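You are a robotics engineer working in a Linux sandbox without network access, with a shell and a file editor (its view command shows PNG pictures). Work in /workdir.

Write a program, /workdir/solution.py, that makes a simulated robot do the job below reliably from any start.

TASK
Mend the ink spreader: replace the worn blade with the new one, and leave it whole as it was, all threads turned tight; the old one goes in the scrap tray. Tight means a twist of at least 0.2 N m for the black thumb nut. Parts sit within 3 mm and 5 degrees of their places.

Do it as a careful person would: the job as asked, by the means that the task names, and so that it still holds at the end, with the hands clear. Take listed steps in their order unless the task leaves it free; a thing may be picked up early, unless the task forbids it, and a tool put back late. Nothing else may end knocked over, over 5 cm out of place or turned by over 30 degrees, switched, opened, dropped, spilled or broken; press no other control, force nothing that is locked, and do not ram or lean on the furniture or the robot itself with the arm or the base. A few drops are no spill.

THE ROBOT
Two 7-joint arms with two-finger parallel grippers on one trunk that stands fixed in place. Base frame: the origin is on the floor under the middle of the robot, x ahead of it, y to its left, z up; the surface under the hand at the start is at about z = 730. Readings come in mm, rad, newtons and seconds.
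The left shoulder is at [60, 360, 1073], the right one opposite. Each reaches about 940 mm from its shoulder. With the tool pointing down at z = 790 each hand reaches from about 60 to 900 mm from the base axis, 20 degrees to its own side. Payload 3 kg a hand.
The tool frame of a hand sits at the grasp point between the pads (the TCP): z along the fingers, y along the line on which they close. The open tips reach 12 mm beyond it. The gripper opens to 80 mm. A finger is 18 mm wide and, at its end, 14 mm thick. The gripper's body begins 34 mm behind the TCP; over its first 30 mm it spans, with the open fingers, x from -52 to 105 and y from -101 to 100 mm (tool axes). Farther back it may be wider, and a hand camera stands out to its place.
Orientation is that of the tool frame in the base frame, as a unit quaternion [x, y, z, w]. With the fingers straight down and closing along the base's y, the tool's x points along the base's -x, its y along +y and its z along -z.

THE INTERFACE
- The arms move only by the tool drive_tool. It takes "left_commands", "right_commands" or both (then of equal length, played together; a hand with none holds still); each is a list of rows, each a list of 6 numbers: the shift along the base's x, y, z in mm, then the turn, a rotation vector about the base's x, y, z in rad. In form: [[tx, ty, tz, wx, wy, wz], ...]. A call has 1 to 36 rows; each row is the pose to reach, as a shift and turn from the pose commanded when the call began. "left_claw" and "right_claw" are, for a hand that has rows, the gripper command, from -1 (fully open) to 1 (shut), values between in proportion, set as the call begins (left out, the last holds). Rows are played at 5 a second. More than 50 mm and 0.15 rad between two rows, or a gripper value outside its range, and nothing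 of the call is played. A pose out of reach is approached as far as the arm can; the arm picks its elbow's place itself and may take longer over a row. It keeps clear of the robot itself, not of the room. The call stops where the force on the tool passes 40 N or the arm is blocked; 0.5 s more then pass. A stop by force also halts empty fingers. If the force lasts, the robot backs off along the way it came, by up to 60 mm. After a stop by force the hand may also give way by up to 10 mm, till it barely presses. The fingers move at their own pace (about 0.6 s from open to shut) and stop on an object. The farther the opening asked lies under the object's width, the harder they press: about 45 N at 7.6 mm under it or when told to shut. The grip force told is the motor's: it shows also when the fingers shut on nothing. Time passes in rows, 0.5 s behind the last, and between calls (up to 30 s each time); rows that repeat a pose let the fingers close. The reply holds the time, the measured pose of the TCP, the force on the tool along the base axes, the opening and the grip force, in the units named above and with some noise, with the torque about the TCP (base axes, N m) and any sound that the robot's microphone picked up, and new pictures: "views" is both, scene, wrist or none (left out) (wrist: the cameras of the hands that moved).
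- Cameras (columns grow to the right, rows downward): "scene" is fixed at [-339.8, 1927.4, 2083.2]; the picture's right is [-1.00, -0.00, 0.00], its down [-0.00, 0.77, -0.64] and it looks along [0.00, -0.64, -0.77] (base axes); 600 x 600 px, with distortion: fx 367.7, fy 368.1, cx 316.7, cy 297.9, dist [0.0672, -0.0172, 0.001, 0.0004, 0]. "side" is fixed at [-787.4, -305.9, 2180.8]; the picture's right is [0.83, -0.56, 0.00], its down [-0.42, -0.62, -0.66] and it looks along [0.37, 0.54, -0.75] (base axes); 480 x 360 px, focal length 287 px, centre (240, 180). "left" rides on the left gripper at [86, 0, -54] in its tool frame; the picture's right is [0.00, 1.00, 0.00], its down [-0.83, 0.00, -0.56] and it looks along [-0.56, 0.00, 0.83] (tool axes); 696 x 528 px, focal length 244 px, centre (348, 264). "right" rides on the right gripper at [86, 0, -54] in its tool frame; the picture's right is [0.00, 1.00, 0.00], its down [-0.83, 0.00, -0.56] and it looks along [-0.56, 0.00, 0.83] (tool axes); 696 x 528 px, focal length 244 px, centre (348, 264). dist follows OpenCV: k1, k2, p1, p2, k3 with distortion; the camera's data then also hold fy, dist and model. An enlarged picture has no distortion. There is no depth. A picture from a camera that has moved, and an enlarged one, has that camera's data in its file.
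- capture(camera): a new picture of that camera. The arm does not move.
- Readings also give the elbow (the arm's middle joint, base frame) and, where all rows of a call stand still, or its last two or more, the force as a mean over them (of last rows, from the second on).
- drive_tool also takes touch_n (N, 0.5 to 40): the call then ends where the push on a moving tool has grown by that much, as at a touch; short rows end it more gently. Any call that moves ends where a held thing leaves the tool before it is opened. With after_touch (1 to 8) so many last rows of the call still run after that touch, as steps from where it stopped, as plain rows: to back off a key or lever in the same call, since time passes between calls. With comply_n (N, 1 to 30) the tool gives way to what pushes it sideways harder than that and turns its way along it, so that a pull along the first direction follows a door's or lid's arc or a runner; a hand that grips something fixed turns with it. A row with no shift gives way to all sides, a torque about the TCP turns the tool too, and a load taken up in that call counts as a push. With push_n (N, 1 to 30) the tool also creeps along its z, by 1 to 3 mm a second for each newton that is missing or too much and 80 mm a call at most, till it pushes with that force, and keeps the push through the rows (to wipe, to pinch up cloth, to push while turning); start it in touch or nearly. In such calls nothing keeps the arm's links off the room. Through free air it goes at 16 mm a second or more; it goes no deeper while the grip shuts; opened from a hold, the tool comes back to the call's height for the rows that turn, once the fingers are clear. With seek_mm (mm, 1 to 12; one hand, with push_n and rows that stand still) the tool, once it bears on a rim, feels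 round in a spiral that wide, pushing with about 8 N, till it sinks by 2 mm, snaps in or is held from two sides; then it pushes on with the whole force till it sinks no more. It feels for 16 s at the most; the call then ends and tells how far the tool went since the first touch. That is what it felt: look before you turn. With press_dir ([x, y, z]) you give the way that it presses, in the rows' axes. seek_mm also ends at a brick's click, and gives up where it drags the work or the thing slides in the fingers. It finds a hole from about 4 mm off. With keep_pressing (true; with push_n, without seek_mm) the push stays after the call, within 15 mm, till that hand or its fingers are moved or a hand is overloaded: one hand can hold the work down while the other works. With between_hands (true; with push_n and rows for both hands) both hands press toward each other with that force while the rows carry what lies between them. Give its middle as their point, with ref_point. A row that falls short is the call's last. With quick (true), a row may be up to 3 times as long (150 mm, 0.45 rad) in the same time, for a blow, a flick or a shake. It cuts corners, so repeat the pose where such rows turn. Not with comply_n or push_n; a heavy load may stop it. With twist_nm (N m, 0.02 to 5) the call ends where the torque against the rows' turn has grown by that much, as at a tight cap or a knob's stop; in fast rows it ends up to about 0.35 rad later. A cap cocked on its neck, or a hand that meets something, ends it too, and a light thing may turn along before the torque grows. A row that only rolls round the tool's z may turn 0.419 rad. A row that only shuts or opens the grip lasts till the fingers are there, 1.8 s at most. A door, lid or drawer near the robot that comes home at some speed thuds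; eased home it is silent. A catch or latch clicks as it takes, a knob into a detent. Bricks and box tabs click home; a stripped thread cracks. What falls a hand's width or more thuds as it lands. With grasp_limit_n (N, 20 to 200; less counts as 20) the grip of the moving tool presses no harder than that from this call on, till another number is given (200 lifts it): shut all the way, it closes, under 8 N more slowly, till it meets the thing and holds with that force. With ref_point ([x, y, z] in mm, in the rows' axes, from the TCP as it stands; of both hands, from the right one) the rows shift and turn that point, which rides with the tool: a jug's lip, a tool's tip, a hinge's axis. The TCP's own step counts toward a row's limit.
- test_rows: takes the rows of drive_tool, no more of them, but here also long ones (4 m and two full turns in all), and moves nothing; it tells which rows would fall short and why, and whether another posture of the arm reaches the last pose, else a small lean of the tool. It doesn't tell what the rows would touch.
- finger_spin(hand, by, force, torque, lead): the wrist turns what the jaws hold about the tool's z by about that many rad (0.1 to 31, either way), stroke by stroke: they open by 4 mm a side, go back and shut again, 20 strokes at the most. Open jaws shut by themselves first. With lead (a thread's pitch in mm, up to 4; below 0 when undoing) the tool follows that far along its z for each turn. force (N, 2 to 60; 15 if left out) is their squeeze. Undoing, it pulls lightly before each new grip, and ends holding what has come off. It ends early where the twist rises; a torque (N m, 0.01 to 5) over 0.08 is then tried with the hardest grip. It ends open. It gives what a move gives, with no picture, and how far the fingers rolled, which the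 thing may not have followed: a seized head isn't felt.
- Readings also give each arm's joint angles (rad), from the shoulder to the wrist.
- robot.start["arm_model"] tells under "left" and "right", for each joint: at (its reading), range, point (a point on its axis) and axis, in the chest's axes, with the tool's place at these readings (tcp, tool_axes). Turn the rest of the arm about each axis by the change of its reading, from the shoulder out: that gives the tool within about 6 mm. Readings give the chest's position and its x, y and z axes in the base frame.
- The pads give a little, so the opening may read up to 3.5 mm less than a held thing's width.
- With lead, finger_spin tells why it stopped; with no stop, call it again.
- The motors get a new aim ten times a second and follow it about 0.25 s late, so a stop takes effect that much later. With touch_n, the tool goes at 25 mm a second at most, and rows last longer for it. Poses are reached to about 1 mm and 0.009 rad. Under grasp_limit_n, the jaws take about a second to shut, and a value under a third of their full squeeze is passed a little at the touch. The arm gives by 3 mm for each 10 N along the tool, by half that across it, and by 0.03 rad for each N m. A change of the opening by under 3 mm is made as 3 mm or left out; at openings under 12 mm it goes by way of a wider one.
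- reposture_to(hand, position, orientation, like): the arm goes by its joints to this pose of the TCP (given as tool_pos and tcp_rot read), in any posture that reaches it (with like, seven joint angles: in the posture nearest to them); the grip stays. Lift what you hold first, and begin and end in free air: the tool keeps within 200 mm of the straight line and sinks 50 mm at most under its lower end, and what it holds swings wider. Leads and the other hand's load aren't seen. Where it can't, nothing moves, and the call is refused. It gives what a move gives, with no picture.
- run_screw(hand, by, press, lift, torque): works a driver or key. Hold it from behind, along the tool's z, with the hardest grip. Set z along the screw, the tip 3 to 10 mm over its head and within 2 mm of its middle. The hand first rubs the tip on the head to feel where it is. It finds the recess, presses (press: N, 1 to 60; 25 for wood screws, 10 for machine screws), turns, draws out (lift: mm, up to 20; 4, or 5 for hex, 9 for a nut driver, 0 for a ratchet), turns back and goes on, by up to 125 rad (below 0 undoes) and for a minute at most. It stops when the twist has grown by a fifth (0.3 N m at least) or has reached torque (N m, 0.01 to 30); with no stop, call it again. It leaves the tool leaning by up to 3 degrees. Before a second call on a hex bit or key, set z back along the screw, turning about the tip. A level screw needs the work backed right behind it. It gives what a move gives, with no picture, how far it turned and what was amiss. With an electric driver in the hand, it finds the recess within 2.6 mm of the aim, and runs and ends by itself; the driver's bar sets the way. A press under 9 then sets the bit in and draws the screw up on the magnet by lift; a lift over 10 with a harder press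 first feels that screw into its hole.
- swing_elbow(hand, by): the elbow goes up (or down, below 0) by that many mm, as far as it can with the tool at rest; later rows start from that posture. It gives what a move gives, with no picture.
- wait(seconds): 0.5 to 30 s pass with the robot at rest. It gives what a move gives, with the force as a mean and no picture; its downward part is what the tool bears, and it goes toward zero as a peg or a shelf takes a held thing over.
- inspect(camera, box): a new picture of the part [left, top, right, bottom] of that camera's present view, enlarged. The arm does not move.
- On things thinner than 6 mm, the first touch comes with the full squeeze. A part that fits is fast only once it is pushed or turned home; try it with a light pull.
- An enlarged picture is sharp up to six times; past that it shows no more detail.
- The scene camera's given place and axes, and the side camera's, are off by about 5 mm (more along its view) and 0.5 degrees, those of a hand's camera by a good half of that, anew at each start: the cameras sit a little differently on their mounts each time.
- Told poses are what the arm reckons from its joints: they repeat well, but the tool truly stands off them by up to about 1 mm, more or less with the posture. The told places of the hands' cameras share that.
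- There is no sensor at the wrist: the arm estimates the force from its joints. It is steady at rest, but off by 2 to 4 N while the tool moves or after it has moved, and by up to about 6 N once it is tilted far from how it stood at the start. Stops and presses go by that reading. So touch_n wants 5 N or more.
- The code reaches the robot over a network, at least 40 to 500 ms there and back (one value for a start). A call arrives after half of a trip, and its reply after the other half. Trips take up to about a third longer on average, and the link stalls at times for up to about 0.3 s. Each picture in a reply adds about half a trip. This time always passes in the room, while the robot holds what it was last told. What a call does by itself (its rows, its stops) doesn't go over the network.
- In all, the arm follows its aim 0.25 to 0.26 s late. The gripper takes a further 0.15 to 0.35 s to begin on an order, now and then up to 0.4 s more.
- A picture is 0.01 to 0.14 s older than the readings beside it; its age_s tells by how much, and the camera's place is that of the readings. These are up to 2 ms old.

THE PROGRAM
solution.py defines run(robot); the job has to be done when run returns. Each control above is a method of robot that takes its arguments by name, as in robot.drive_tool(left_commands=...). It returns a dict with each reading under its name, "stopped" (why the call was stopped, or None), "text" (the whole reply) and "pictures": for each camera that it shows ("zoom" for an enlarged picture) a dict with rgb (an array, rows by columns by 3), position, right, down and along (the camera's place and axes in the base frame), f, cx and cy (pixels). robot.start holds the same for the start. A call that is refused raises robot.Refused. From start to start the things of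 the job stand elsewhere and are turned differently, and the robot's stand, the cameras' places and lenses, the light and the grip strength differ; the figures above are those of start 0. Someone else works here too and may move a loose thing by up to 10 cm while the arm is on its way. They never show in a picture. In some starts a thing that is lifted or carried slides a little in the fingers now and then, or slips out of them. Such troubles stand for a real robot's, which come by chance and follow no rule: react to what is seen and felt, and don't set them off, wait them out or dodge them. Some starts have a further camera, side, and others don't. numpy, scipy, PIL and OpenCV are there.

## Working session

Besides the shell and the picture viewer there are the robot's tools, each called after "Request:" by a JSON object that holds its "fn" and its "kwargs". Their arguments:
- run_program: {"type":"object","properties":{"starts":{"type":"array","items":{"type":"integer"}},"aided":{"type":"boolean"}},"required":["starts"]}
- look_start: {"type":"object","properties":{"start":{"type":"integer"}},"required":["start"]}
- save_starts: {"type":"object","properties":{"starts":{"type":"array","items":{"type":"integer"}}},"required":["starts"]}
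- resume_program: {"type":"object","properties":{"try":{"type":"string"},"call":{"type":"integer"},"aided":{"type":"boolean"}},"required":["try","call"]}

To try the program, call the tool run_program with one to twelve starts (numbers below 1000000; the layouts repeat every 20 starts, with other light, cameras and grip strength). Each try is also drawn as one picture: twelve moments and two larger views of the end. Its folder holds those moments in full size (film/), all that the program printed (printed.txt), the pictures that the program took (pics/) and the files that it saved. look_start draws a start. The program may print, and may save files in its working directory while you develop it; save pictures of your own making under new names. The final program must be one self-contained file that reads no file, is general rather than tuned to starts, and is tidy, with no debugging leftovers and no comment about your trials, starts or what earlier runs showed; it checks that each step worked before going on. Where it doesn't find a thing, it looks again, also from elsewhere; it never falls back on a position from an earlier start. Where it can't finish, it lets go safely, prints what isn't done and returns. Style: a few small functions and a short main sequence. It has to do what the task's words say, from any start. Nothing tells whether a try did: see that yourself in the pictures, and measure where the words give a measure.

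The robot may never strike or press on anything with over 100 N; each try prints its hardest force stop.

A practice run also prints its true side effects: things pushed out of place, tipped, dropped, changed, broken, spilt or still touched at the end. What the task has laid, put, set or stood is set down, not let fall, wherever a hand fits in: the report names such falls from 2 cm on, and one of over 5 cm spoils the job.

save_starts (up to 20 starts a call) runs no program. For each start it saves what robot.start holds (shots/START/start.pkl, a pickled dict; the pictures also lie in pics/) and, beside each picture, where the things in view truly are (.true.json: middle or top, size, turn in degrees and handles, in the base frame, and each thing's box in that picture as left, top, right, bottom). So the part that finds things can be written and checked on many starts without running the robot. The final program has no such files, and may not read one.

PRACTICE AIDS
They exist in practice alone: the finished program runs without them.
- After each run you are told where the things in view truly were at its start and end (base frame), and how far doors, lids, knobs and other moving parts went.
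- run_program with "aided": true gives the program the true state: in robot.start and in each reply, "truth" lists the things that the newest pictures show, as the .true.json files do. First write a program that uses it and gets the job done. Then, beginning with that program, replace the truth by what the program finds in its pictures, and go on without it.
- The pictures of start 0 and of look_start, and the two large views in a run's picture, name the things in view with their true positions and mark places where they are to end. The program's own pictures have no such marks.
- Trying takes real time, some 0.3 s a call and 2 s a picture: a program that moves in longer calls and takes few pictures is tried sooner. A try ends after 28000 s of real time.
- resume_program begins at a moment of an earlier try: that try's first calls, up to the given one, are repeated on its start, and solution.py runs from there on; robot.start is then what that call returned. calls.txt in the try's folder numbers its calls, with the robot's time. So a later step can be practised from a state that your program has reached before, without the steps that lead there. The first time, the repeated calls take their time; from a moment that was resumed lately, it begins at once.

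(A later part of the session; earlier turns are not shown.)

```bash
cd /workdir; python3 -c "
import pickle,json,glob
for i in range(20):
    s=pickle.load(open(f'shots/{i}/start.pkl','rb'))
    T={}
    for f in glob.glob(f'shots/{i}/pics/*.true.json'):
        for t in json.load(open(f))['things']:
            T[(t['name'],tuple(t.get('centre',t.get('top'))))]=t
    print('==',i,s['left_tool_pos'],s['right_tool_pos'],s['left_tcp_rot'],s['right_tcp_rot'],s['chest position'],list(s['pictures']))
    for k in sorted(T):
        t=T[k]; print('   ',k[0],k[1],t['size'],t['yaw'],t.get('foot_top_z'))
"
```

```text
== 0 [488.9, 325.0, 1052.4] [538.4, -105.4, 1033.9] [-0.003, 1.0, -0.001, 0.001] [-0.001, 1.0, 0.0, 0.0] [0.0, 0.1, 1073.1] ['scene', 'right', 'left', 'side']
    black thumb nut (731.0, 25.0, 780.0) [28.0, 28.0, 15.0] -90.0 [773.0, 788.0]
    black thumb nut (731.0, 90.0, 780.0) [28.0, 28.0, 15.0] -90.0 [773.0, 788.0]
    black thumb nut (731.0, 155.0, 780.0) [28.0, 28.0, 15.0] -90.0 [773.0, 788.0]
    blade scrap (685.0, 310.0, 734.0) [89.0, 239.0] -86.0 None
    drop block (700.0, 540.0, 742.0) [27.0, 50.0, 23.0] -100.0 [730.0, 753.0]
    long clamp bar (731.0, 90.0, 768.0) [200.0, 22.0, 10.0] -90.0 [763.0, 773.0]
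    new blade (645.0, -108.0, 734.0) [200.0, 50.0, 9.0] 14.0 [730.0, 739.0]
    red lock (595.0, 590.0, 740.0) [24.0, 50.0, 21.0] -75.0 [730.0, 750.0]
    scrap tray (685.0, 310.0, 742.0) [95.0, 245.0, 25.0] -86.0 [730.0, 755.0]
    squeegee handle (765.0, 90.0, 760.0) [200.0, 100.0, 37.0] -90.0 [742.0, 779.0]
    worn blade (718.0, 90.0, 758.0) [200.0, 50.0, 9.0] -90.0 [754.0, 763.0]
== 1 [582.5, 228.3, 1038.9] [549.5, -216.0, 991.0] [-0.001, 1.0, 0.0, 0.0] [0.0, 1.0, 0.0, 0.0] [0.1, 0.1, 1073.0] ['scene', 'right', 'left', 'side']
    black thumb nut (731.0, -125.0, 780.0) [28.0, 28.0, 15.0] -90.0 [773.0, 788.0]
    black thumb nut (731.0, -60.0, 780.0) [28.0, 28.0, 15.0] -90.0 [773.0, 788.0]
    black thumb nut (731.0, 5.0, 780.0) [28.0, 28.0, 15.0] -90.0 [773.0, 788.0]
    blade scrap (698.0, 202.0, 734.0) [89.0, 239.0] -74.0 None
    drop block (700.0, 390.0, 742.0) [27.0, 50.0, 23.0] -100.0 [730.0, 753.0]
    letter r block (595.0, 550.0, 742.0) [37.0, 50.0, 23.0] -165.0 [730.0, 753.0]
    letter t block (805.0, 395.0, 742.0) [31.0, 50.0, 23.0] 80.0 [730.0, 753.0]
    long clamp bar (731.0, -60.0, 768.0) [200.0, 22.0, 10.0] -90.0 [763.0, 773.0]
    new blade (628.0, -243.0, 734.0) [200.0, 50.0, 9.0] -79.0 [730.0, 739.0]
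    red lock (595.0, 440.0, 740.0) [24.0, 50.0, 21.0] -75.0 [730.0, 750.0]
    scrap tray (698.0, 202.0, 742.0) [95.0, 245.0, 25.0] -74.0 [730.0, 755.0]
    squeegee handle (765.0, -60.0, 760.0) [200.0, 100.0, 37.0] -90.0 [742.0, 779.0]
    worn blade (718.0, -60.0, 758.0) [200.0, 50.0, 9.0] -90.0 [754.0, 763.0]
== 2 [555.0, 141.8, 1073.1] [433.6, -273.2, 1056.9] [0.0, 1.0, 0.001, 0.0] [-0.001, 1.0, 0.0, 0.0] [-0.2, 0.1, 1072.9] ['scene', 'right', 'left', 'side']
    black thumb nut (681.0, -125.0, 780.0) [28.0, 28.0, 15.0] -90.0 [773.0, 788.0]
    black thumb nut (681.0, -60.0, 780.0) [28.0, 28.0, 15.0] -90.0 [773.0, 788.0]
    black thumb nut (681.0, 5.0, 780.0) [28.0, 28.0, 15.0] -90.0 [773.0, 788.0]
    blade scrap (822.0, 224.0, 734.0) [89.0, 239.0] -82.0 None
    drop block (650.0, 390.0, 742.0) [27.0, 50.0, 23.0] -100.0 [730.0, 753.0]
    long clamp bar (681.0, -60.0, 768.0) [200.0, 22.0, 10.0] -90.0 [763.0, 773.0]
    new blade (594.0, -324.0, 734.0) [200.0, 50.0, 9.0] 180.0 [730.0, 739.0]
    red lock (545.0, 440.0, 740.0) [24.0, 50.0, 21.0] -75.0 [730.0, 750.0]
    scrap tray (822.0, 224.0, 742.0) [95.0, 245.0, 25.0] -82.0 [730.0, 755.0]
    squeegee handle (715.0, -60.0, 760.0) [200.0, 100.0, 37.0] -90.0 [742.0, 779.0]
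    worn blade (668.0, -60.0, 758.0) [200.0, 50.0, 9.0] -90.0 [754.0, 763.0]
== 3 [642.8, 262.2, 1034.7] [595.0, -361.5, 1005.1] [-0.001, 1.0, 0.0, 0.0] [-0.001, 1.0, 0.0, -0.001] [-0.0, 0.0, 1072.9] ['scene', 'right', 'left', 'side']
    black thumb nut (581.0, -125.0, 780.0) [28.0, 28.0, 15.0] -90.0 [773.0, 788.0]
    black thumb nut (581.0, -60.0, 780.0) [28.0, 28.0, 15.0] -90.0 [773.0, 788.0]
    black thumb nut (581.0, 5.0, 780.0) [28.0, 28.0, 15.0] -90.0 [773.0, 788.0]
    blade scrap (511.0, 208.0, 734.0) [89.0, 239.0] -86.0 None
    corner guide (577.0, -710.0, 738.0) [44.0, 44.0, 16.0] -85.0 [730.0, 746.0]
    drop block (550.0, 390.0, 742.0) [27.0, 50.0, 23.0] -100.0 [730.0, 753.0]
    letter t block (655.0, 395.0, 742.0) [31.0, 50.0, 23.0] 80.0 [730.0, 753.0]
    long clamp bar (581.0, -60.0, 768.0) [200.0, 22.0, 10.0] -90.0 [763.0, 773.0]
    new blade (449.0, -154.0, 734.0) [200.0, 50.0, 9.0] 105.0 [730.0, 739.0]
    red lock (445.0, 440.0, 740.0) [24.0, 50.0, 21.0] -75.0 [730.0, 750.0]
    red thumb nut (480.0, -635.0, 737.0) [28.0, 28.0, 15.0] -90.0 [730.0, 745.0]
    red thumb nut (545.0, -635.0, 737.0) [28.0, 28.0, 15.0] -90.0 [730.0, 745.0]
    scrap tray (511.0, 208.0, 742.0) [95.0, 245.0, 25.0] -86.0 [730.0, 755.0]
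    short clamp bar (680.0, -635.0, 735.0) [170.0, 22.0, 10.0] 1.0 [730.0, 740.0]
    squeegee handle (615.0, -60.0, 760.0) [200.0, 100.0, 37.0] -90.0 [742.0, 779.0]
    worn blade (568.0, -60.0, 758.0) [200.0, 50.0, 9.0] -90.0 [754.0, 763.0]
== 4 [615.5, 313.0, 1058.0] [601.6, -159.0, 1016.5] [-0.002, 1.0, 0.0, 0.0] [0.0, 1.0, 0.0, 0.0] [0.0, -0.0, 1072.9] ['scene', 'right', 'left', 'side']
    black thumb nut (681.0, 25.0, 780.0) [28.0, 28.0, 15.0] -90.0 [773.0, 788.0]
    black thumb nut (681.0, 90.0, 780.0) [28.0, 28.0, 15.0] -90.0 [773.0, 788.0]
    black thumb nut (681.0, 155.0, 780.0) [28.0, 28.0, 15.0] -90.0 [773.0, 788.0]
    blade scrap (633.0, 368.0, 734.0) [89.0, 239.0] -98.0 None
    drop block (650.0, 540.0, 742.0) [27.0, 50.0, 23.0] -100.0 [730.0, 753.0]
    letter t block (755.0, 545.0, 742.0) [31.0, 50.0, 23.0] 80.0 [730.0, 753.0]
    long clamp bar (681.0, 90.0, 768.0) [200.0, 22.0, 10.0] -90.0 [763.0, 773.0]
    new blade (735.0, -151.0, 734.0) [200.0, 50.0, 9.0] -151.0 [730.0, 739.0]
    red lock (545.0, 590.0, 740.0) [24.0, 50.0, 21.0] -75.0 [730.0, 750.0]
    red thumb nut (580.0, -485.0, 737.0) [28.0, 28.0, 15.0] -90.0 [730.0, 745.0]
    red thumb nut (645.0, -485.0, 737.0) [28.0, 28.0, 15.0] -90.0 [730.0, 745.0]
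    scrap tray (633.0, 368.0, 742.0) [95.0, 245.0, 25.0] -98.0 [730.0, 755.0]
    squeegee handle (715.0, 90.0, 760.0) [200.0, 100.0, 37.0] -90.0 [742.0, 779.0]
    squeegee leaflet (968.0, 190.0, 863.0) [420.0, 193.0, 265.0] -89.0 [730.0, 995.0]
    worn blade (668.0, 90.0, 758.0) [200.0, 50.0, 9.0] -90.0 [754.0, 763.0]
== 5 [474.6, 308.5, 1029.6] [515.6, -160.3, 1043.5] [-0.001, 1.0, 0.0, 0.0] [-0.001, 1.0, 0.0, 0.0] [-0.1, 0.0, 1072.9] ['scene', 'right', 'left', 'side']
    black thumb nut (731.0, 25.0, 780.0) [28.0, 28.0, 15.0] -90.0 [773.0, 788.0]
    black thumb nut (731.0, 90.0, 780.0) [28.0, 28.0, 15.0] -90.0 [773.0, 788.0]
    black thumb nut (731.0, 155.0, 780.0) [28.0, 28.0, 15.0] -90.0 [773.0, 788.0]
    blade scrap (733.0, 380.0, 734.0) [89.0, 239.0] -101.0 None
    drop block (700.0, 540.0, 742.0) [27.0, 50.0, 23.0] -100.0 [730.0, 753.0]
    long clamp bar (731.0, 90.0, 768.0) [200.0, 22.0, 10.0] -90.0 [763.0, 773.0]
    new blade (626.0, 176.0, 734.0) [200.0, 50.0, 9.0] 70.0 [730.0, 739.0]
    red lock (595.0, 590.0, 740.0) [24.0, 50.0, 21.0] -75.0 [730.0, 750.0]
    scrap tray (733.0, 380.0, 742.0) [95.0, 245.0, 25.0] -101.0 [730.0, 755.0]
    worn blade (718.0, 90.0, 758.0) [200.0, 50.0, 9.0] -90.0 [754.0, 763.0]
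== 6 [600.6, 332.4, 1026.7] [511.6, -231.6, 1035.8] [0.0, 1.0, 0.0, -0.001] [0.002, 1.0, 0.0, -0.001] [-0.0, 0.1, 1072.9] ['scene', 'right', 'left', 'side']
    black thumb nut (731.0, -25.0, 780.0) [28.0, 28.0, 15.0] -90.0 [773.0, 788.0]
    black thumb nut (731.0, 40.0, 780.0) [28.0, 28.0, 15.0] -90.0 [773.0, 788.0]
    black thumb nut (731.0, 105.0, 780.0) [28.0, 28.0, 15.0] -90.0 [773.0, 788.0]
    blade scrap (667.0, 286.0, 734.0) [89.0, 239.0] -83.0 None
    drop block (700.0, 490.0, 742.0) [27.0, 50.0, 23.0] -100.0 [730.0, 753.0]
    letter r block (595.0, 650.0, 742.0) [37.0, 50.0, 23.0] -165.0 [730.0, 753.0]
    letter t block (805.0, 495.0, 742.0) [31.0, 50.0, 23.0] 80.0 [730.0, 753.0]
    long clamp bar (731.0, 40.0, 768.0) [200.0, 22.0, 10.0] -90.0 [763.0, 773.0]
    new blade (635.0, -201.0, 734.0) [200.0, 50.0, 9.0] -180.0 [730.0, 739.0]
    red lock (595.0, 540.0, 740.0) [24.0, 50.0, 21.0] -75.0 [730.0, 750.0]
    red thumb nut (630.0, -535.0, 737.0) [28.0, 28.0, 15.0] -90.0 [730.0, 745.0]
    scrap tray (667.0, 286.0, 742.0) [95.0, 245.0, 25.0] -83.0 [730.0, 755.0]
    squeegee handle (765.0, 40.0, 760.0) [200.0, 100.0, 37.0] -90.0 [742.0, 779.0]
    worn blade (718.0, 40.0, 758.0) [200.0, 50.0, 9.0] -90.0 [754.0, 763.0]
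== 7 [448.2, 265.9, 994.1] [547.9, -225.4, 1064.6] [0.001, 1.0, 0.0, 0.0] [0.0, 1.0, -0.001, 0.0] [0.2, -0.1, 1073.1] ['scene', 'right', 'left', 'side']
    black thumb nut (681.0, -25.0, 780.0) [28.0, 28.0, 15.0] -90.0 [773.0, 788.0]
    black thumb nut (681.0, 40.0, 780.0) [28.0, 28.0, 15.0] -90.0 [773.0, 788.0]
    black thumb nut (681.0, 105.0, 780.0) [28.0, 28.0, 15.0] -90.0 [773.0, 788.0]
    blade scrap (742.0, 346.0, 734.0) [89.0, 239.0] -75.0 None
    drop block (650.0, 490.0, 742.0) [27.0, 50.0, 23.0] -100.0 [730.0, 753.0]
    long clamp bar (681.0, 40.0, 768.0) [200.0, 22.0, 10.0] -90.0 [763.0, 773.0]
    new blade (585.0, -196.0, 734.0) [200.0, 50.0, 9.0] -6.0 [730.0, 739.0]
    red lock (545.0, 540.0, 740.0) [24.0, 50.0, 21.0] -75.0 [730.0, 750.0]
    scrap tray (742.0, 346.0, 742.0) [95.0, 245.0, 25.0] -75.0 [730.0, 755.0]
    squeegee handle (715.0, 40.0, 760.0) [200.0, 100.0, 37.0] -90.0 [742.0, 779.0]
    worn blade (668.0, 40.0, 758.0) [200.0, 50.0, 9.0] -90.0 [754.0, 763.0]
== 8 [479.4, 73.6, 1041.0] [526.1, -361.4, 1038.1] [-0.001, 1.0, 0.0, 0.0] [-0.001, 1.0, 0.0, 0.0] [0.0, -0.1, 1073.0] ['scene', 'right', 'left', 'side']
    black thumb nut (631.0, -175.0, 780.0) [28.0, 28.0, 15.0] -90.0 [773.0, 788.0]
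    black thumb nut (631.0, -110.0, 780.0) [28.0, 28.0, 15.0] -90.0 [773.0, 788.0]
    black thumb nut (631.0, -45.0, 780.0) [28.0, 28.0, 15.0] -90.0 [773.0, 788.0]
    blade scrap (578.0, 159.0, 734.0) [89.0, 239.0] -85.0 None
    drop block (600.0, 340.0, 742.0) [27.0, 50.0, 23.0] -100.0 [730.0, 753.0]
    long clamp bar (631.0, -110.0, 768.0) [200.0, 22.0, 10.0] -90.0 [763.0, 773.0]
    new blade (605.0, -324.0, 734.0) [200.0, 50.0, 9.0] 164.0 [730.0, 739.0]
    red lock (495.0, 390.0, 740.0) [24.0, 50.0, 21.0] -75.0 [730.0, 750.0]
    red thumb nut (530.0, -685.0, 737.0) [28.0, 28.0, 15.0] -90.0 [730.0, 745.0]
    red thumb nut (595.0, -685.0, 737.0) [28.0, 28.0, 15.0] -90.0 [730.0, 745.0]
    scrap tray (578.0, 159.0, 742.0) [95.0, 245.0, 25.0] -85.0 [730.0, 755.0]
    squeegee handle (665.0, -110.0, 760.0) [200.0, 100.0, 37.0] -90.0 [742.0, 779.0]
    worn blade (618.0, -110.0, 758.0) [200.0, 50.0, 9.0] -90.0 [754.0, 763.0]
== 9 [530.8, 227.3, 1066.2] [590.5, -326.7, 1086.0] [-0.001, 1.0, 0.0, 0.001] [-0.001, 1.0, 0.0, 0.0] [-0.0, 0.0, 1072.8] ['scene', 'right', 'left', 'side']
    black thumb nut (581.0, -125.0, 780.0) [28.0, 28.0, 15.0] -90.0 [773.0, 788.0]
    black thumb nut (581.0, -60.0, 780.0) [28.0, 28.0, 15.0] -90.0 [773.0, 788.0]
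    black thumb nut (581.0, 5.0, 780.0) [28.0, 28.0, 15.0] -90.0 [773.0, 788.0]
    blade scrap (628.0, 189.0, 734.0) [89.0, 239.0] -97.0 None
    drop block (550.0, 390.0, 742.0) [27.0, 50.0, 23.0] -100.0 [730.0, 753.0]
    letter t block (655.0, 395.0, 742.0) [31.0, 50.0, 23.0] 80.0 [730.0, 753.0]
    long clamp bar (581.0, -60.0, 768.0) [200.0, 22.0, 10.0] -90.0 [763.0, 773.0]
    new blade (501.0, -271.0, 734.0) [200.0, 50.0, 9.0] -168.0 [730.0, 739.0]
    red lock (445.0, 440.0, 740.0) [24.0, 50.0, 21.0] -75.0 [730.0, 750.0]
    scrap tray (628.0, 189.0, 742.0) [95.0, 245.0, 25.0] -97.0 [730.0, 755.0]
    squeegee handle (615.0, -60.0, 760.0) [200.0, 100.0, 37.0] -90.0 [742.0, 779.0]
    squeegee leaflet (791.0, -162.0, 863.0) [420.0, 193.0, 265.0] -87.0 [730.0, 995.0]
    worn blade (568.0, -60.0, 758.0) [200.0, 50.0, 9.0] -90.0 [754.0, 763.0]
== 10 [487.1, 201.1, 1073.3] [605.9, -189.6, 992.6] [0.001, 1.0, 0.001, 0.0] [0.0, 1.0, 0.0, 0.0] [-0.0, 0.0, 1073.1] ['scene', 'right', 'left', 'side']
    black thumb nut (581.0, -75.0, 780.0) [28.0, 28.0, 15.0] -90.0 [773.0, 788.0]
    black thumb nut (581.0, -10.0, 780.0) [28.0, 28.0, 15.0] -90.0 [773.0, 788.0]
    black thumb nut (581.0, 55.0, 780.0) [28.0, 28.0, 15.0] -90.0 [773.0, 788.0]
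    blade scrap (629.0, 277.0, 734.0) [89.0, 239.0] -102.0 None
    drop block (550.0, 440.0, 742.0) [27.0, 50.0, 23.0] -100.0 [730.0, 753.0]
    letter t block (655.0, 445.0, 742.0) [31.0, 50.0, 23.0] 80.0 [730.0, 753.0]
    long clamp bar (581.0, -10.0, 768.0) [200.0, 22.0, 10.0] -90.0 [763.0, 773.0]
    new blade (467.0, 20.0, 734.0) [200.0, 50.0, 9.0] 86.0 [730.0, 739.0]
    red lock (445.0, 490.0, 740.0) [24.0, 50.0, 21.0] -75.0 [730.0, 750.0]
    scrap tray (629.0, 277.0, 742.0) [95.0, 245.0, 25.0] -102.0 [730.0, 755.0]
    squeegee handle (615.0, -10.0, 760.0) [200.0, 100.0, 37.0] -90.0 [742.0, 779.0]
    squeegee leaflet (868.0, -101.0, 863.0) [420.0, 193.0, 265.0] -98.0 [730.0, 995.0]
    worn blade (568.0, -10.0, 758.0) [200.0, 50.0, 9.0] -90.0 [754.0, 763.0]
== 11 [535.0, 329.8, 1057.5] [557.2, -183.0, 989.8] [0.0, 1.0, 0.0, 0.0] [-0.001, 1.0, 0.0, 0.0] [0.0, -0.1, 1073.0] ['scene', 'right', 'left', 'side']
    black thumb nut (681.0, -25.0, 780.0) [28.0, 28.0, 15.0] -90.0 [773.0, 788.0]
    black thumb nut (681.0, 40.0, 780.0) [28.0, 28.0, 15.0] -90.0 [773.0, 788.0]
    black thumb nut (681.0, 105.0, 780.0) [28.0, 28.0, 15.0] -90.0 [773.0, 788.0]
    blade scrap (704.0, 320.0, 734.0) [89.0, 239.0] -82.0 None
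    drop block (650.0, 490.0, 742.0) [27.0, 50.0, 23.0] -100.0 [730.0, 753.0]
    letter r block (545.0, 650.0, 742.0) [37.0, 50.0, 23.0] -165.0 [730.0, 753.0]
    letter t block (755.0, 495.0, 742.0) [31.0, 50.0, 23.0] 80.0 [730.0, 753.0]
    long clamp bar (681.0, 40.0, 768.0) [200.0, 22.0, 10.0] -90.0 [763.0, 773.0]
    new blade (653.0, -199.0, 734.0) [200.0, 50.0, 9.0] 116.0 [730.0, 739.0]
    red lock (545.0, 540.0, 740.0) [24.0, 50.0, 21.0] -75.0 [730.0, 750.0]
    red thumb nut (580.0, -535.0, 737.0) [28.0, 28.0, 15.0] -90.0 [730.0, 745.0]
    red thumb nut (645.0, -535.0, 737.0) [28.0, 28.0, 15.0] -90.0 [730.0, 745.0]
    scrap tray (704.0, 320.0, 742.0) [95.0, 245.0, 25.0] -82.0 [730.0, 755.0]
    squeegee handle (715.0, 40.0, 760.0) [200.0, 100.0, 37.0] -90.0 [742.0, 779.0]
    worn blade (668.0, 40.0, 758.0) [200.0, 50.0, 9.0] -90.0 [754.0, 763.0]
== 12 [505.5, 255.0, 1030.5] [503.9, -168.0, 1015.2] [0.0, 1.0, 0.0, 0.0] [-0.001, 1.0, 0.0, 0.0] [-0.0, 0.0, 1072.9] ['scene', 'right', 'left', 'side']
    black thumb nut (581.0, -25.0, 780.0) [28.0, 28.0, 15.0] -90.0 [773.0, 788.0]
    black thumb nut (581.0, 40.0, 780.0) [28.0, 28.0, 15.0] -90.0 [773.0, 788.0]
    black thumb nut (581.0, 105.0, 780.0) [28.0, 28.0, 15.0] -90.0 [773.0, 788.0]
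    blade scrap (531.0, 244.0, 734.0) [89.0, 239.0] -70.0 None
    drop block (550.0, 490.0, 742.0) [27.0, 50.0, 23.0] -100.0 [730.0, 753.0]
    letter t block (655.0, 495.0, 742.0) [31.0, 50.0, 23.0] 80.0 [730.0, 753.0]
    long clamp bar (581.0, 40.0, 768.0) [200.0, 22.0, 10.0] -90.0 [763.0, 773.0]
    new blade (442.0, -76.0, 734.0) [200.0, 50.0, 9.0] 93.0 [730.0, 739.0]
    red lock (445.0, 540.0, 740.0) [24.0, 50.0, 21.0] -75.0 [730.0, 750.0]
    scrap tray (531.0, 244.0, 742.0) [95.0, 245.0, 25.0] -70.0 [730.0, 755.0]
    squeegee handle (615.0, 40.0, 760.0) [200.0, 100.0, 37.0] -90.0 [742.0, 779.0]
    squeegee leaflet (853.0, 85.0, 863.0) [420.0, 193.0, 265.0] -86.0 [730.0, 995.0]
    worn blade (568.0, 40.0, 758.0) [200.0, 50.0, 9.0] -90.0 [754.0, 763.0]
== 13 [566.7, 150.1, 1078.4] [459.1, -244.4, 994.5] [0.0, 1.0, 0.0, 0.0] [0.0, 1.0, 0.0, 0.0] [0.1, -0.1, 1072.9] ['scene', 'right', 'left', 'side']
    black thumb nut (581.0, -125.0, 780.0) [28.0, 28.0, 15.0] -90.0 [773.0, 788.0]
    black thumb nut (581.0, -60.0, 780.0) [28.0, 28.0, 15.0] -90.0 [773.0, 788.0]
    black thumb nut (581.0, 5.0, 780.0) [28.0, 28.0, 15.0] -90.0 [773.0, 788.0]
    blade scrap (570.0, 204.0, 734.0) [89.0, 239.0] -98.0 None
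    drop block (550.0, 390.0, 742.0) [27.0, 50.0, 23.0] -100.0 [730.0, 753.0]
    letter t block (655.0, 395.0, 742.0) [31.0, 50.0, 23.0] 80.0 [730.0, 753.0]
    long clamp bar (581.0, -60.0, 768.0) [200.0, 22.0, 10.0] -90.0 [763.0, 773.0]
    new blade (565.0, -302.0, 734.0) [200.0, 50.0, 9.0] 82.0 [730.0, 739.0]
    scrap tray (570.0, 204.0, 742.0) [95.0, 245.0, 25.0] -98.0 [730.0, 755.0]
    squeegee handle (615.0, -60.0, 760.0) [200.0, 100.0, 37.0] -90.0 [742.0, 779.0]
    squeegee leaflet (864.0, -15.0, 863.0) [420.0, 193.0, 265.0] -78.0 [730.0, 995.0]
    worn blade (568.0, -60.0, 758.0) [200.0, 50.0, 9.0] -90.0 [754.0, 763.0]
== 14 [430.6, 323.0, 1064.2] [632.7, -145.2, 995.0] [0.0, 1.0, 0.0, 0.0] [0.0, 1.0, 0.0, 0.0] [0.1, 0.1, 1073.0] ['scene', 'right', 'left', 'side']
    black thumb nut (731.0, 25.0, 780.0) [28.0, 28.0, 15.0] -90.0 [773.0, 788.0]
    black thumb nut (731.0, 90.0, 780.0) [28.0, 28.0, 15.0] -90.0 [773.0, 788.0]
    black thumb nut (731.0, 155.0, 780.0) [28.0, 28.0, 15.0] -90.0 [773.0, 788.0]
    blade scrap (715.0, 334.0, 734.0) [89.0, 239.0] -80.0 None
    long clamp bar (731.0, 90.0, 768.0) [200.0, 22.0, 10.0] -90.0 [763.0, 773.0]
    new blade (604.0, -5.0, 734.0) [200.0, 50.0, 9.0] 107.0 [730.0, 739.0]
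    red thumb nut (630.0, -485.0, 737.0) [28.0, 28.0, 15.0] -90.0 [730.0, 745.0]
    red thumb nut (695.0, -485.0, 737.0) [28.0, 28.0, 15.0] -90.0 [730.0, 745.0]
    scrap tray (715.0, 334.0, 742.0) [95.0, 245.0, 25.0] -80.0 [730.0, 755.0]
    squeegee handle (765.0, 90.0, 760.0) [200.0, 100.0, 37.0] -90.0 [742.0, 779.0]
    worn blade (718.0, 90.0, 758.0) [200.0, 50.0, 9.0] -90.0 [754.0, 763.0]
== 15 [536.3, 171.0, 1068.9] [632.3, -299.5, 1018.4] [0.0, 1.0, 0.0, 0.0] [0.0, 1.0, 0.0, 0.0] [0.1, 0.1, 1073.1] ['scene', 'right', 'left', 'side']
    black thumb nut (731.0, -75.0, 780.0) [28.0, 28.0, 15.0] -90.0 [773.0, 788.0]
    black thumb nut (731.0, -10.0, 780.0) [28.0, 28.0, 15.0] -90.0 [773.0, 788.0]
    black thumb nut (731.0, 55.0, 780.0) [28.0, 28.0, 15.0] -90.0 [773.0, 788.0]
    blade scrap (764.0, 280.0, 734.0) [89.0, 239.0] -67.0 None
    long clamp bar (731.0, -10.0, 768.0) [200.0, 22.0, 10.0] -90.0 [763.0, 773.0]
    new blade (670.0, -246.0, 734.0) [200.0, 50.0, 9.0] 1.0 [730.0, 739.0]
    red thumb nut (630.0, -585.0, 737.0) [28.0, 28.0, 15.0] -90.0 [730.0, 745.0]
    red thumb nut (695.0, -585.0, 737.0) [28.0, 28.0, 15.0] -90.0 [730.0, 745.0]
    scrap tray (764.0, 280.0, 742.0) [95.0, 245.0, 25.0] -67.0 [730.0, 755.0]
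    short clamp bar (830.0, -585.0, 735.0) [170.0, 22.0, 10.0] 1.0 [730.0, 740.0]
    squeegee handle (765.0, -10.0, 760.0) [200.0, 100.0, 37.0] -90.0 [742.0, 779.0]
    worn blade (718.0, -10.0, 758.0) [200.0, 50.0, 9.0] -90.0 [754.0, 763.0]
== 16 [596.1, 275.0, 986.2] [572.6, -224.1, 1090.2] [0.0, 1.0, 0.0, 0.0] [0.0, 1.0, 0.0, 0.0] [0.1, -0.0, 1073.2] ['scene', 'right', 'left', 'side']
    black thumb nut (581.0, -25.0, 780.0) [28.0, 28.0, 15.0] -90.0 [773.0, 788.0]
    black thumb nut (581.0, 40.0, 780.0) [28.0, 28.0, 15.0] -90.0 [773.0, 788.0]
    black thumb nut (581.0, 105.0, 780.0) [28.0, 28.0, 15.0] -90.0 [773.0, 788.0]
    blade scrap (535.0, 291.0, 734.0) [89.0, 239.0] -111.0 None
    drop block (550.0, 490.0, 742.0) [27.0, 50.0, 23.0] -100.0 [730.0, 753.0]
    letter t block (655.0, 495.0, 742.0) [31.0, 50.0, 23.0] 80.0 [730.0, 753.0]
    long clamp bar (581.0, 40.0, 768.0) [200.0, 22.0, 10.0] -90.0 [763.0, 773.0]
    new blade (560.0, -214.0, 734.0) [200.0, 50.0, 9.0] -161.0 [730.0, 739.0]
    red lock (445.0, 540.0, 740.0) [24.0, 50.0, 21.0] -75.0 [730.0, 750.0]
    scrap tray (535.0, 291.0, 742.0) [95.0, 245.0, 25.0] -111.0 [730.0, 755.0]
    squeegee handle (615.0, 40.0, 760.0) [200.0, 100.0, 37.0] -90.0 [742.0, 779.0]
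    squeegee leaflet (905.0, 12.0, 863.0) [420.0, 193.0, 265.0] -93.0 [730.0, 995.0]
    worn blade (568.0, 40.0, 758.0) [200.0, 50.0, 9.0] -90.0 [754.0, 763.0]
== 17 [566.3, 143.8, 1026.3] [579.0, -382.0, 1034.9] [0.0, 1.0, 0.0, 0.0] [-0.001, 1.0, 0.0, 0.0] [0.0, 0.0, 1072.9] ['scene', 'right', 'left', 'side']
    black thumb nut (631.0, -125.0, 780.0) [28.0, 28.0, 15.0] -90.0 [773.0, 788.0]
    black thumb nut (631.0, -60.0, 780.0) [28.0, 28.0, 15.0] -90.0 [773.0, 788.0]
    black thumb nut (631.0, 5.0, 780.0) [28.0, 28.0, 15.0] -90.0 [773.0, 788.0]
    blade scrap (565.0, 141.0, 734.0) [89.0, 239.0] -89.0 None
    drop block (600.0, 390.0, 742.0) [27.0, 50.0, 23.0] -100.0 [730.0, 753.0]
    letter t block (705.0, 395.0, 742.0) [31.0, 50.0, 23.0] 80.0 [730.0, 753.0]
    long clamp bar (631.0, -60.0, 768.0) [200.0, 22.0, 10.0] -90.0 [763.0, 773.0]
    new blade (586.0, -224.0, 734.0) [200.0, 50.0, 9.0] 174.0 [730.0, 739.0]
    red lock (495.0, 440.0, 740.0) [24.0, 50.0, 21.0] -75.0 [730.0, 750.0]
    red thumb nut (530.0, -635.0, 737.0) [28.0, 28.0, 15.0] -90.0 [730.0, 745.0]
    red thumb nut (595.0, -635.0, 737.0) [28.0, 28.0, 15.0] -90.0 [730.0, 745.0]
    scrap tray (565.0, 141.0, 742.0) [95.0, 245.0, 25.0] -89.0 [730.0, 755.0]
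    short clamp bar (730.0, -635.0, 735.0) [170.0, 22.0, 10.0] 1.0 [730.0, 740.0]
    squeegee handle (665.0, -60.0, 760.0) [200.0, 100.0, 37.0] -90.0 [742.0, 779.0]
    squeegee leaflet (847.0, -131.0, 863.0) [420.0, 193.0, 265.0] -87.0 [730.0, 995.0]
    worn blade (618.0, -60.0, 758.0) [200.0, 50.0, 9.0] -90.0 [754.0, 763.0]
== 18 [543.9, 211.2, 1069.7] [485.3, -213.9, 1022.8] [0.001, 1.0, 0.0, 0.001] [0.0, 1.0, 0.0, 0.0] [-0.1, 0.1, 1073.0] ['scene', 'right', 'left', 'side']
    black thumb nut (731.0, -75.0, 780.0) [28.0, 28.0, 15.0] -90.0 [773.0, 788.0]
    black thumb nut (731.0, -10.0, 780.0) [28.0, 28.0, 15.0] -90.0 [773.0, 788.0]
    black thumb nut (731.0, 55.0, 780.0) [28.0, 28.0, 15.0] -90.0 [773.0, 788.0]
    blade scrap (684.0, 240.0, 734.0) [89.0, 239.0] -108.0 None
    drop block (700.0, 440.0, 742.0) [27.0, 50.0, 23.0] -100.0 [730.0, 753.0]
    long clamp bar (731.0, -10.0, 768.0) [200.0, 22.0, 10.0] -90.0 [763.0, 773.0]
    new blade (814.0, -259.0, 734.0) [200.0, 50.0, 9.0] -98.0 [730.0, 739.0]
    red lock (595.0, 490.0, 740.0) [24.0, 50.0, 21.0] -75.0 [730.0, 750.0]
    scrap tray (684.0, 240.0, 742.0) [95.0, 245.0, 25.0] -108.0 [730.0, 755.0]
    squeegee handle (765.0, -10.0, 760.0) [200.0, 100.0, 37.0] -90.0 [742.0, 779.0]
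    worn blade (718.0, -10.0, 758.0) [200.0, 50.0, 9.0] -90.0 [754.0, 763.0]
== 19 [521.1, 242.6, 987.6] [484.0, -220.6, 1008.1] [0.0, 1.0, 0.0, 0.0] [0.0, 1.0, 0.0, 0.0] [0.1, -0.1, 1073.1] ['scene', 'right', 'left', 'side']
    black thumb nut (681.0, -25.0, 780.0) [28.0, 28.0, 15.0] -90.0 [773.0, 788.0]
    black thumb nut (681.0, 40.0, 780.0) [28.0, 28.0, 15.0] -90.0 [773.0, 788.0]
    black thumb nut (681.0, 105.0, 780.0) [28.0, 28.0, 15.0] -90.0 [773.0, 788.0]
    blade scrap (698.0, 279.0, 734.0) [89.0, 239.0] -65.0 None
    drop block (650.0, 490.0, 742.0) [27.0, 50.0, 23.0] -100.0 [730.0, 753.0]
    letter t block (755.0, 495.0, 742.0) [31.0, 50.0, 23.0] 80.0 [730.0, 753.0]
    long clamp bar (681.0, 40.0, 768.0) [200.0, 22.0, 10.0] -90.0 [763.0, 773.0]
    new blade (614.0, -130.0, 734.0) [200.0, 50.0, 9.0] 2.0 [730.0, 739.0]
    red lock (545.0, 540.0, 740.0) [24.0, 50.0, 21.0] -75.0 [730.0, 750.0]
    red thumb nut (580.0, -535.0, 737.0) [28.0, 28.0, 15.0] -90.0 [730.0, 745.0]
    red thumb nut (645.0, -535.0, 737.0) [28.0, 28.0, 15.0] -90.0 [730.0, 745.0]
    scrap tray (698.0, 279.0, 742.0) [95.0, 245.0, 25.0] -65.0 [730.0, 755.0]
    squeegee handle (715.0, 40.0, 760.0) [200.0, 100.0, 37.0] -90.0 [742.0, 779.0]
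    worn blade (668.0, 40.0, 758.0) [200.0, 50.0, 9.0] -90.0 [754.0, 763.0]
```

```bash
cd /workdir; python3 -c "
import pickle,cv2,numpy as np
for g in range(5):
    rows=[]
    for i in range(g*4,g*4+4):
        s=pickle.load(open(f'shots/{i}/start.pkl','rb'))
        a=np.hstack([s['pictures']['right']['rgb'][:460],s['pictures']['left']['rgb'][:460]]).copy()
        cv2.putText(a,str(i),(10,30),0,1,(255,255,0),2)
        rows.append(a)
    cv2.imwrite(f'pics/m{g}.png',np.vstack(rows)[...,::-1])
"
```

```text
(no output)
```

View /workdir/pics/m0.png

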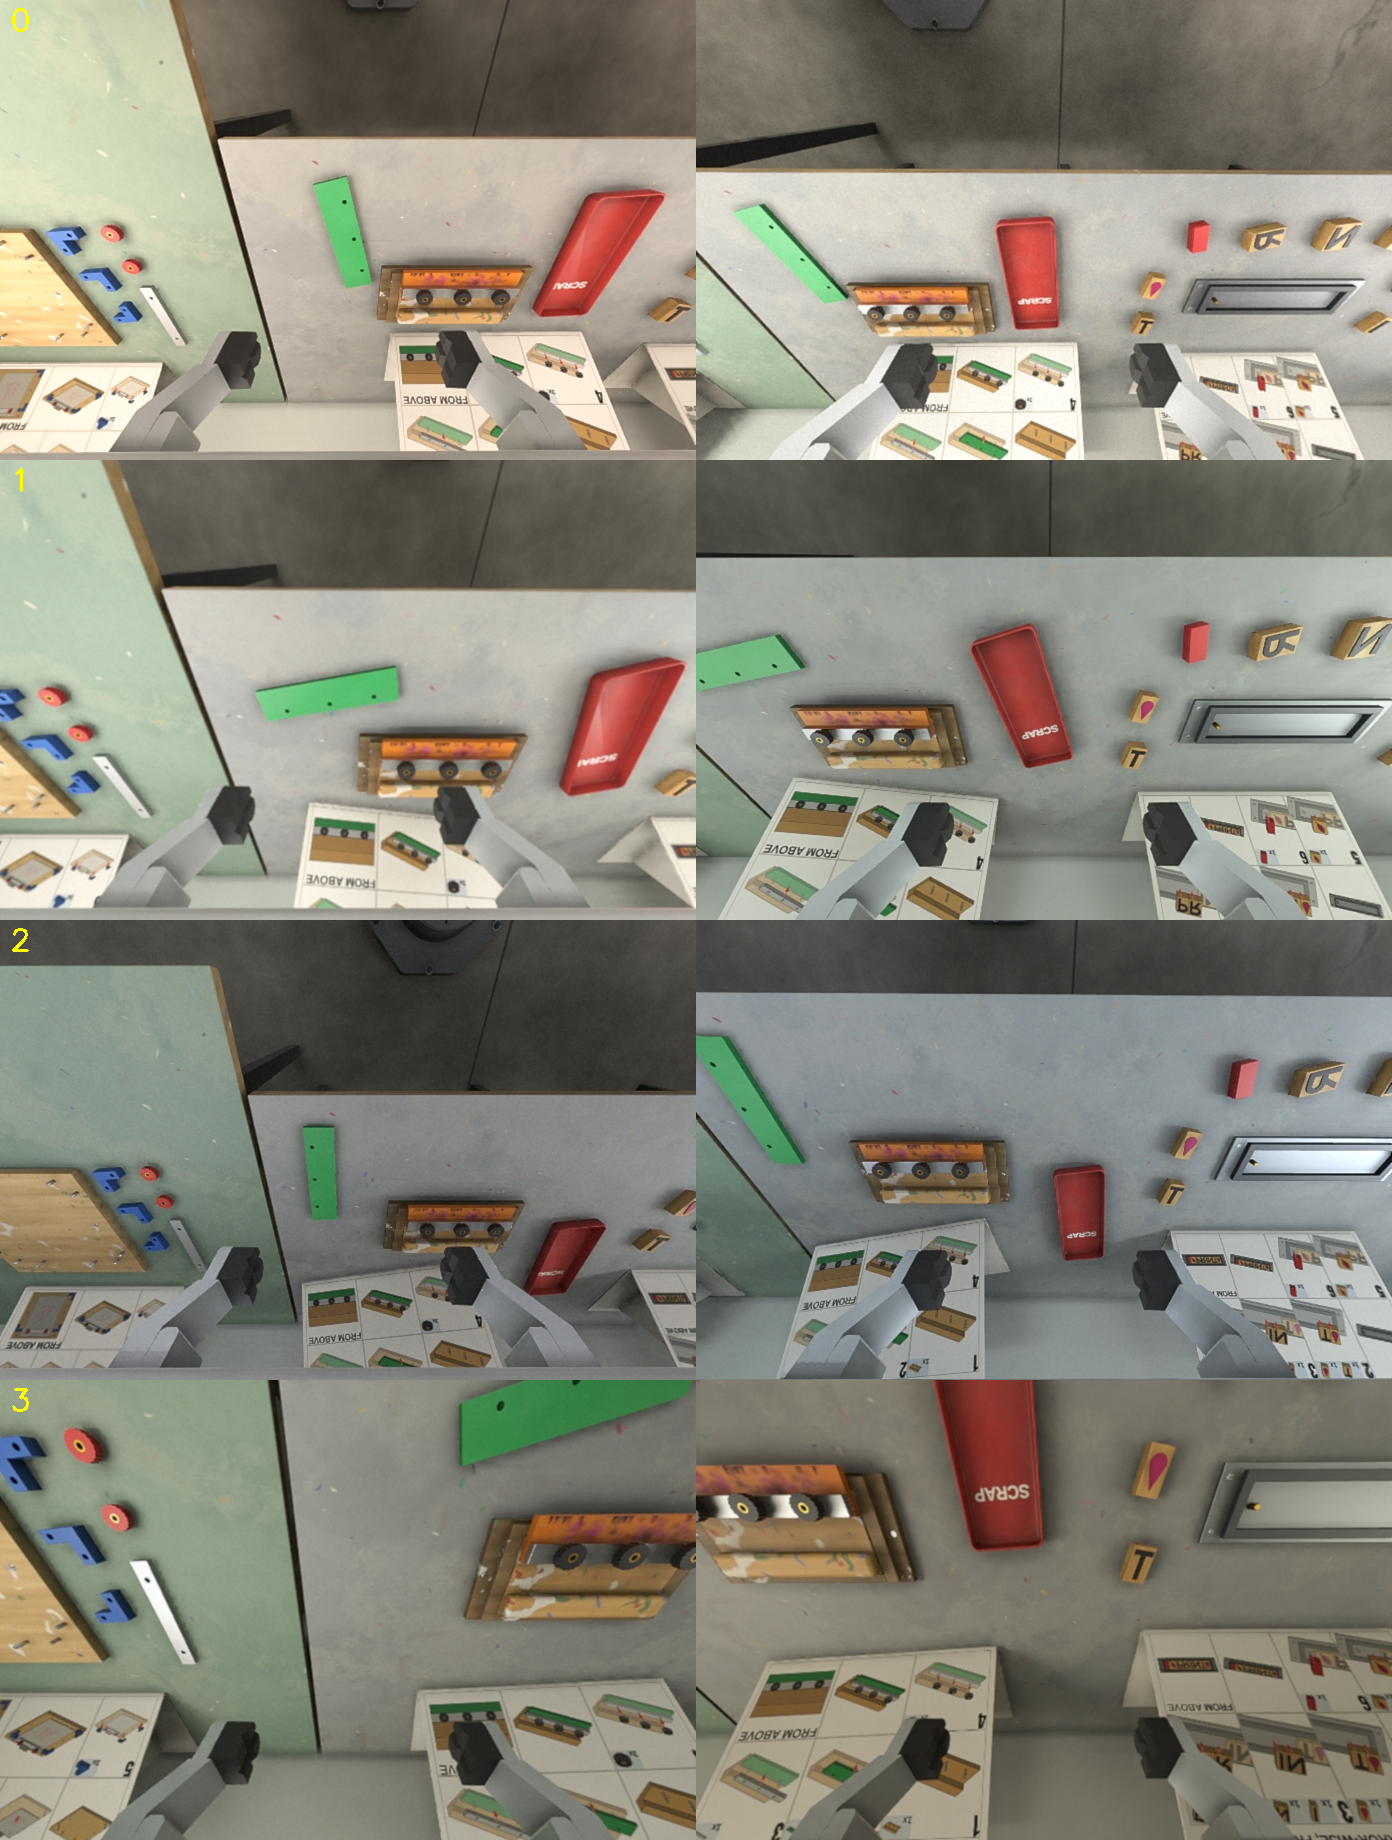

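View /workdir/pics/m3.png

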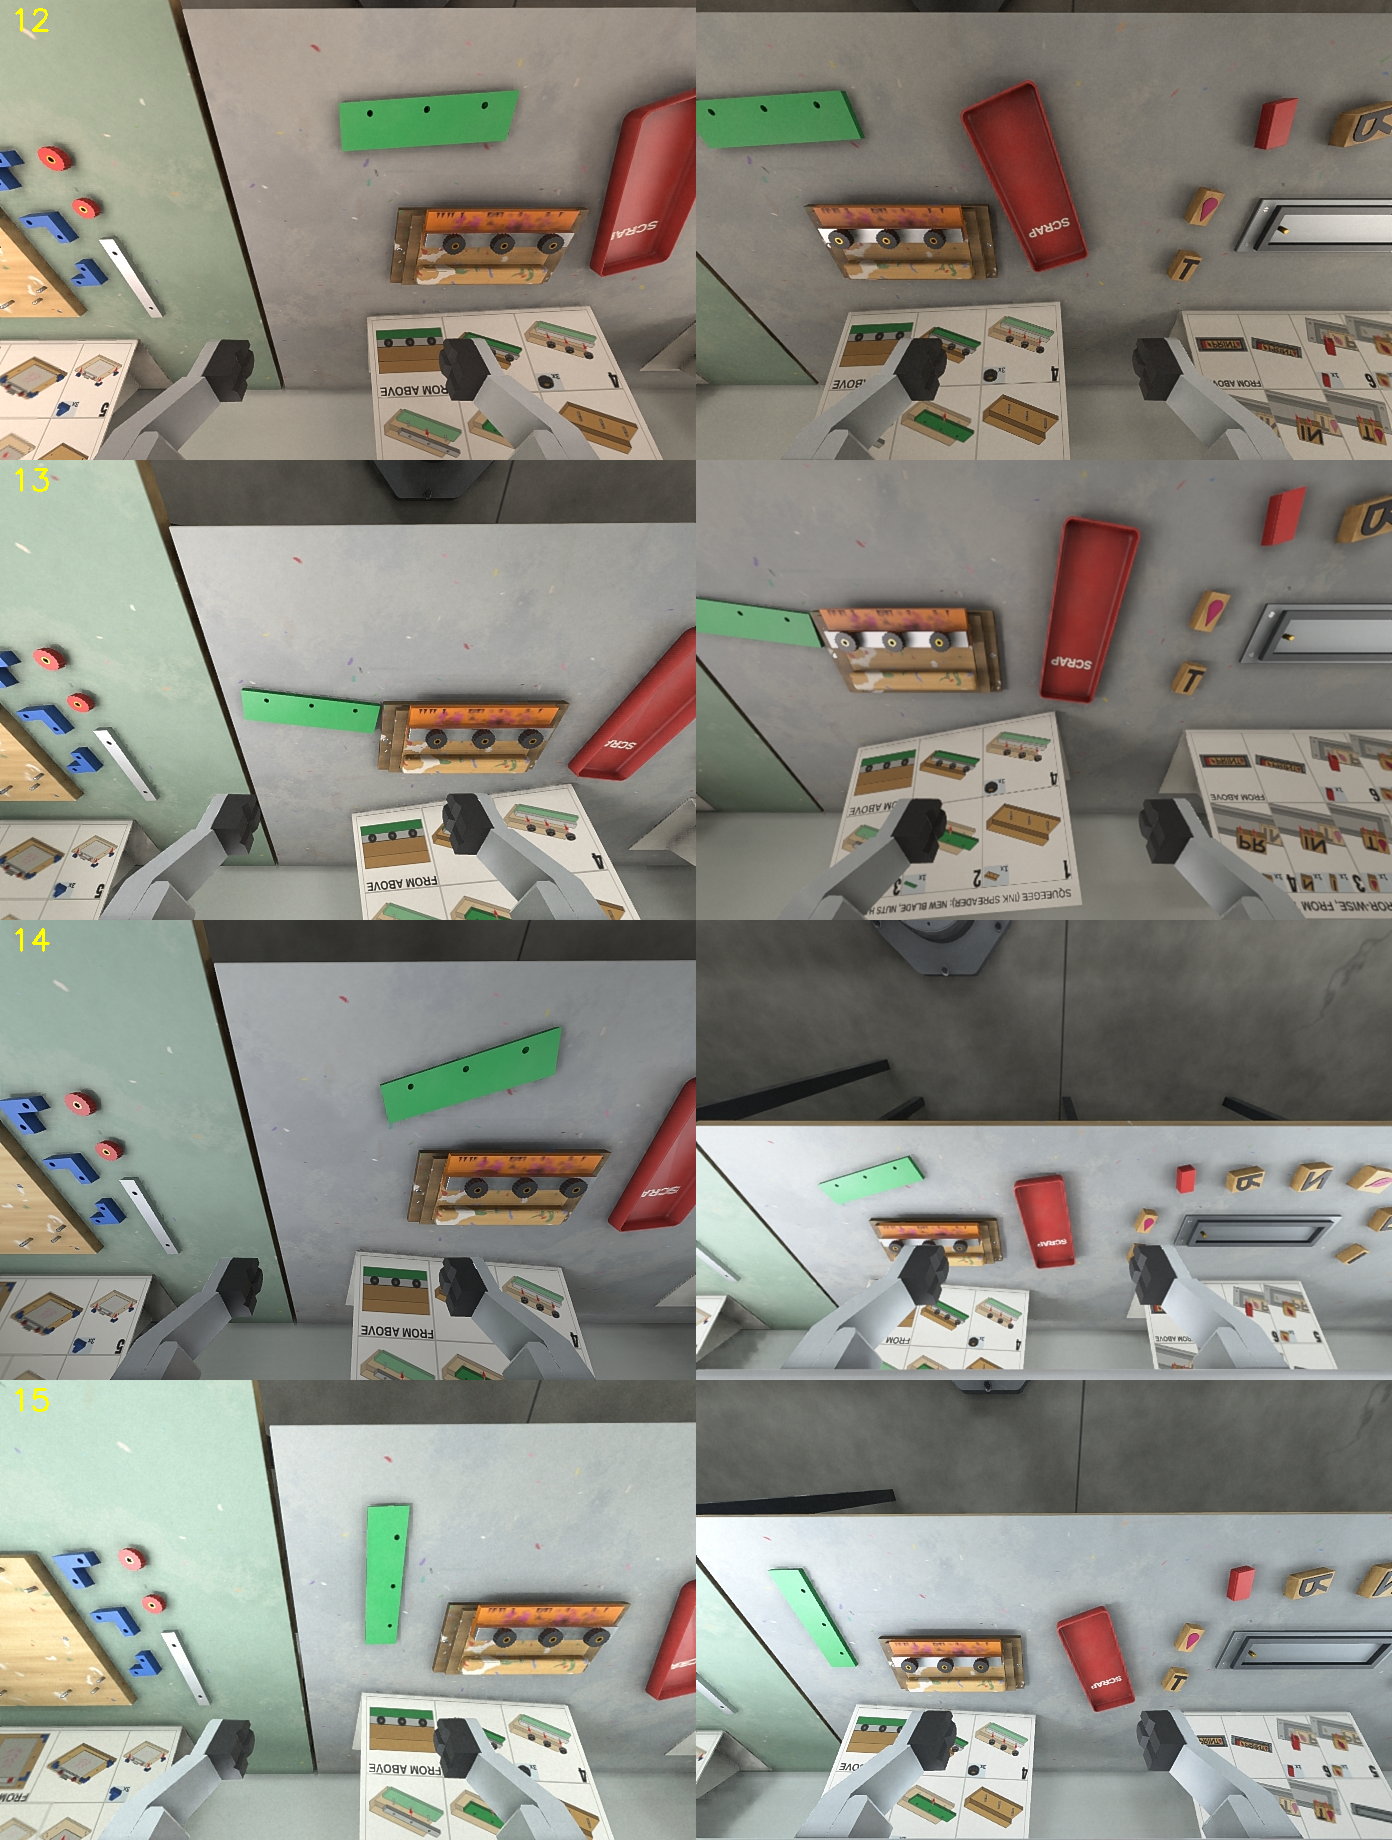

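```bash
mkdir -p /workdir/dev; cd /workdir; cat > dev/base.py <<'EOF'
import numpy as np, cv2
from scipy.spatial.transform import Rotation as Rot

DOWN = Rot.from_quat([0, 1, 0, 0])
def down(yaw=0., pitch=0.):
    return Rot.from_euler('z', yaw, degrees=True) * Rot.from_euler('y', -pitch, degrees=True) * DOWN

class Arm:
    def __init__(s, robot, side):
        s.robot, s.side = robot, side
        s.take(robot.start)
    def take(s, r):
        s.r = r
        s.pos = np.array(r[s.side + '_tool_pos'], float)
        s.rot = Rot.from_quat(r[s.side + '_tcp_rot'])
        s.width = r[s.side + '_grip_width']
        s.force = np.array(r[s.side + '_contact_force'], float)
        s.torque = np.array(r[s.side + '_wrist_torque'], float)
        s.q = np.array(r[s.side + '_joint angles'], float)
        return r
    def rows(s, rows, claw=None, **kw):
        a = {s.side + '_commands': [list(map(float, r)) for r in rows]}
        if claw is not None: a[s.side + '_claw'] = float(claw)
        return s.take(s.robot.drive_tool(**a, **kw))
    def go(s, pos=None, rot=None, step=40., turn=0.14, hold=1, **kw):
        d = np.zeros(3) if pos is None else np.asarray(pos, float) - s.pos
        w = np.zeros(3) if rot is None else (rot * s.rot.inv()).as_rotvec()
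        n = max(1, int(np.ceil(max(np.linalg.norm(d) / step, np.linalg.norm(w) / turn))))
        rows = [np.r_[d, w] * (i + 1) / n for i in range(n)]
        return s.rows(rows + [rows[-1]] * hold, **kw)
    def grip(s, width, n=4, **kw):
        return s.rows([np.zeros(6)] * n, claw=np.clip(1 - width / 40., -1, 1), **kw)
    def show(s, tag=''):
        print(tag, 't', s.r['t'], 'pos', s.pos.round(1), 'rv', np.degrees((s.rot * DOWN.inv()).as_rotvec()).round(2), 'w', s.width, 'F', s.force, 'T', s.torque, 'stop', s.r['stopped'], 'q', s.q.round(2))
EOF
cat dev/base.py > solution.py; cat >> solution.py <<'EOF'

def run(robot):
    R = Arm(robot, 'right'); L = Arm(robot, 'left')
    print([ (t['name'], t.get('centre')) for t in robot.start['truth']])
    c = np.array([731., 90, 780])
    L.go(L.pos + [0, 100, 0])
    r = R.go([680, 90, 950], down(0, 30), views='wrist'); R.show(); print(r['text'])
    robot.inspect(camera='right', box=[150, 50, 550, 350])
    r = R.go([700, 90, 900], down(0, 0), views='wrist'); R.show()
    r = R.go([731, 90, 830], down(0, 0), views='wrist'); R.show()
    r = robot.inspect(camera='right', box=[232, 176, 464, 352]); print(r['text']); print({k:(v if k!='rgb' else v.shape) for k,v in r['pictures']['zoom'].items()})
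    r = R.go([650, 90, 800], down(0, 30), views='wrist'); R.show()
    robot.inspect(camera='right', box=[150, 100, 550, 400])
    r = R.go([650, 90, 900], down(0, 0)); R.show()
    r = R.go([731, -60, 850], down(80, 0)); R.show()
    r = R.go([731, -60, 800], down(90, 25), views='wrist'); R.show()
    robot.inspect(camera='right', box=[232, 176, 464, 352])
    r = R.go([731, -60, 900], down(80, 0)); R.show()
EOF
```

```text
(no output)
```

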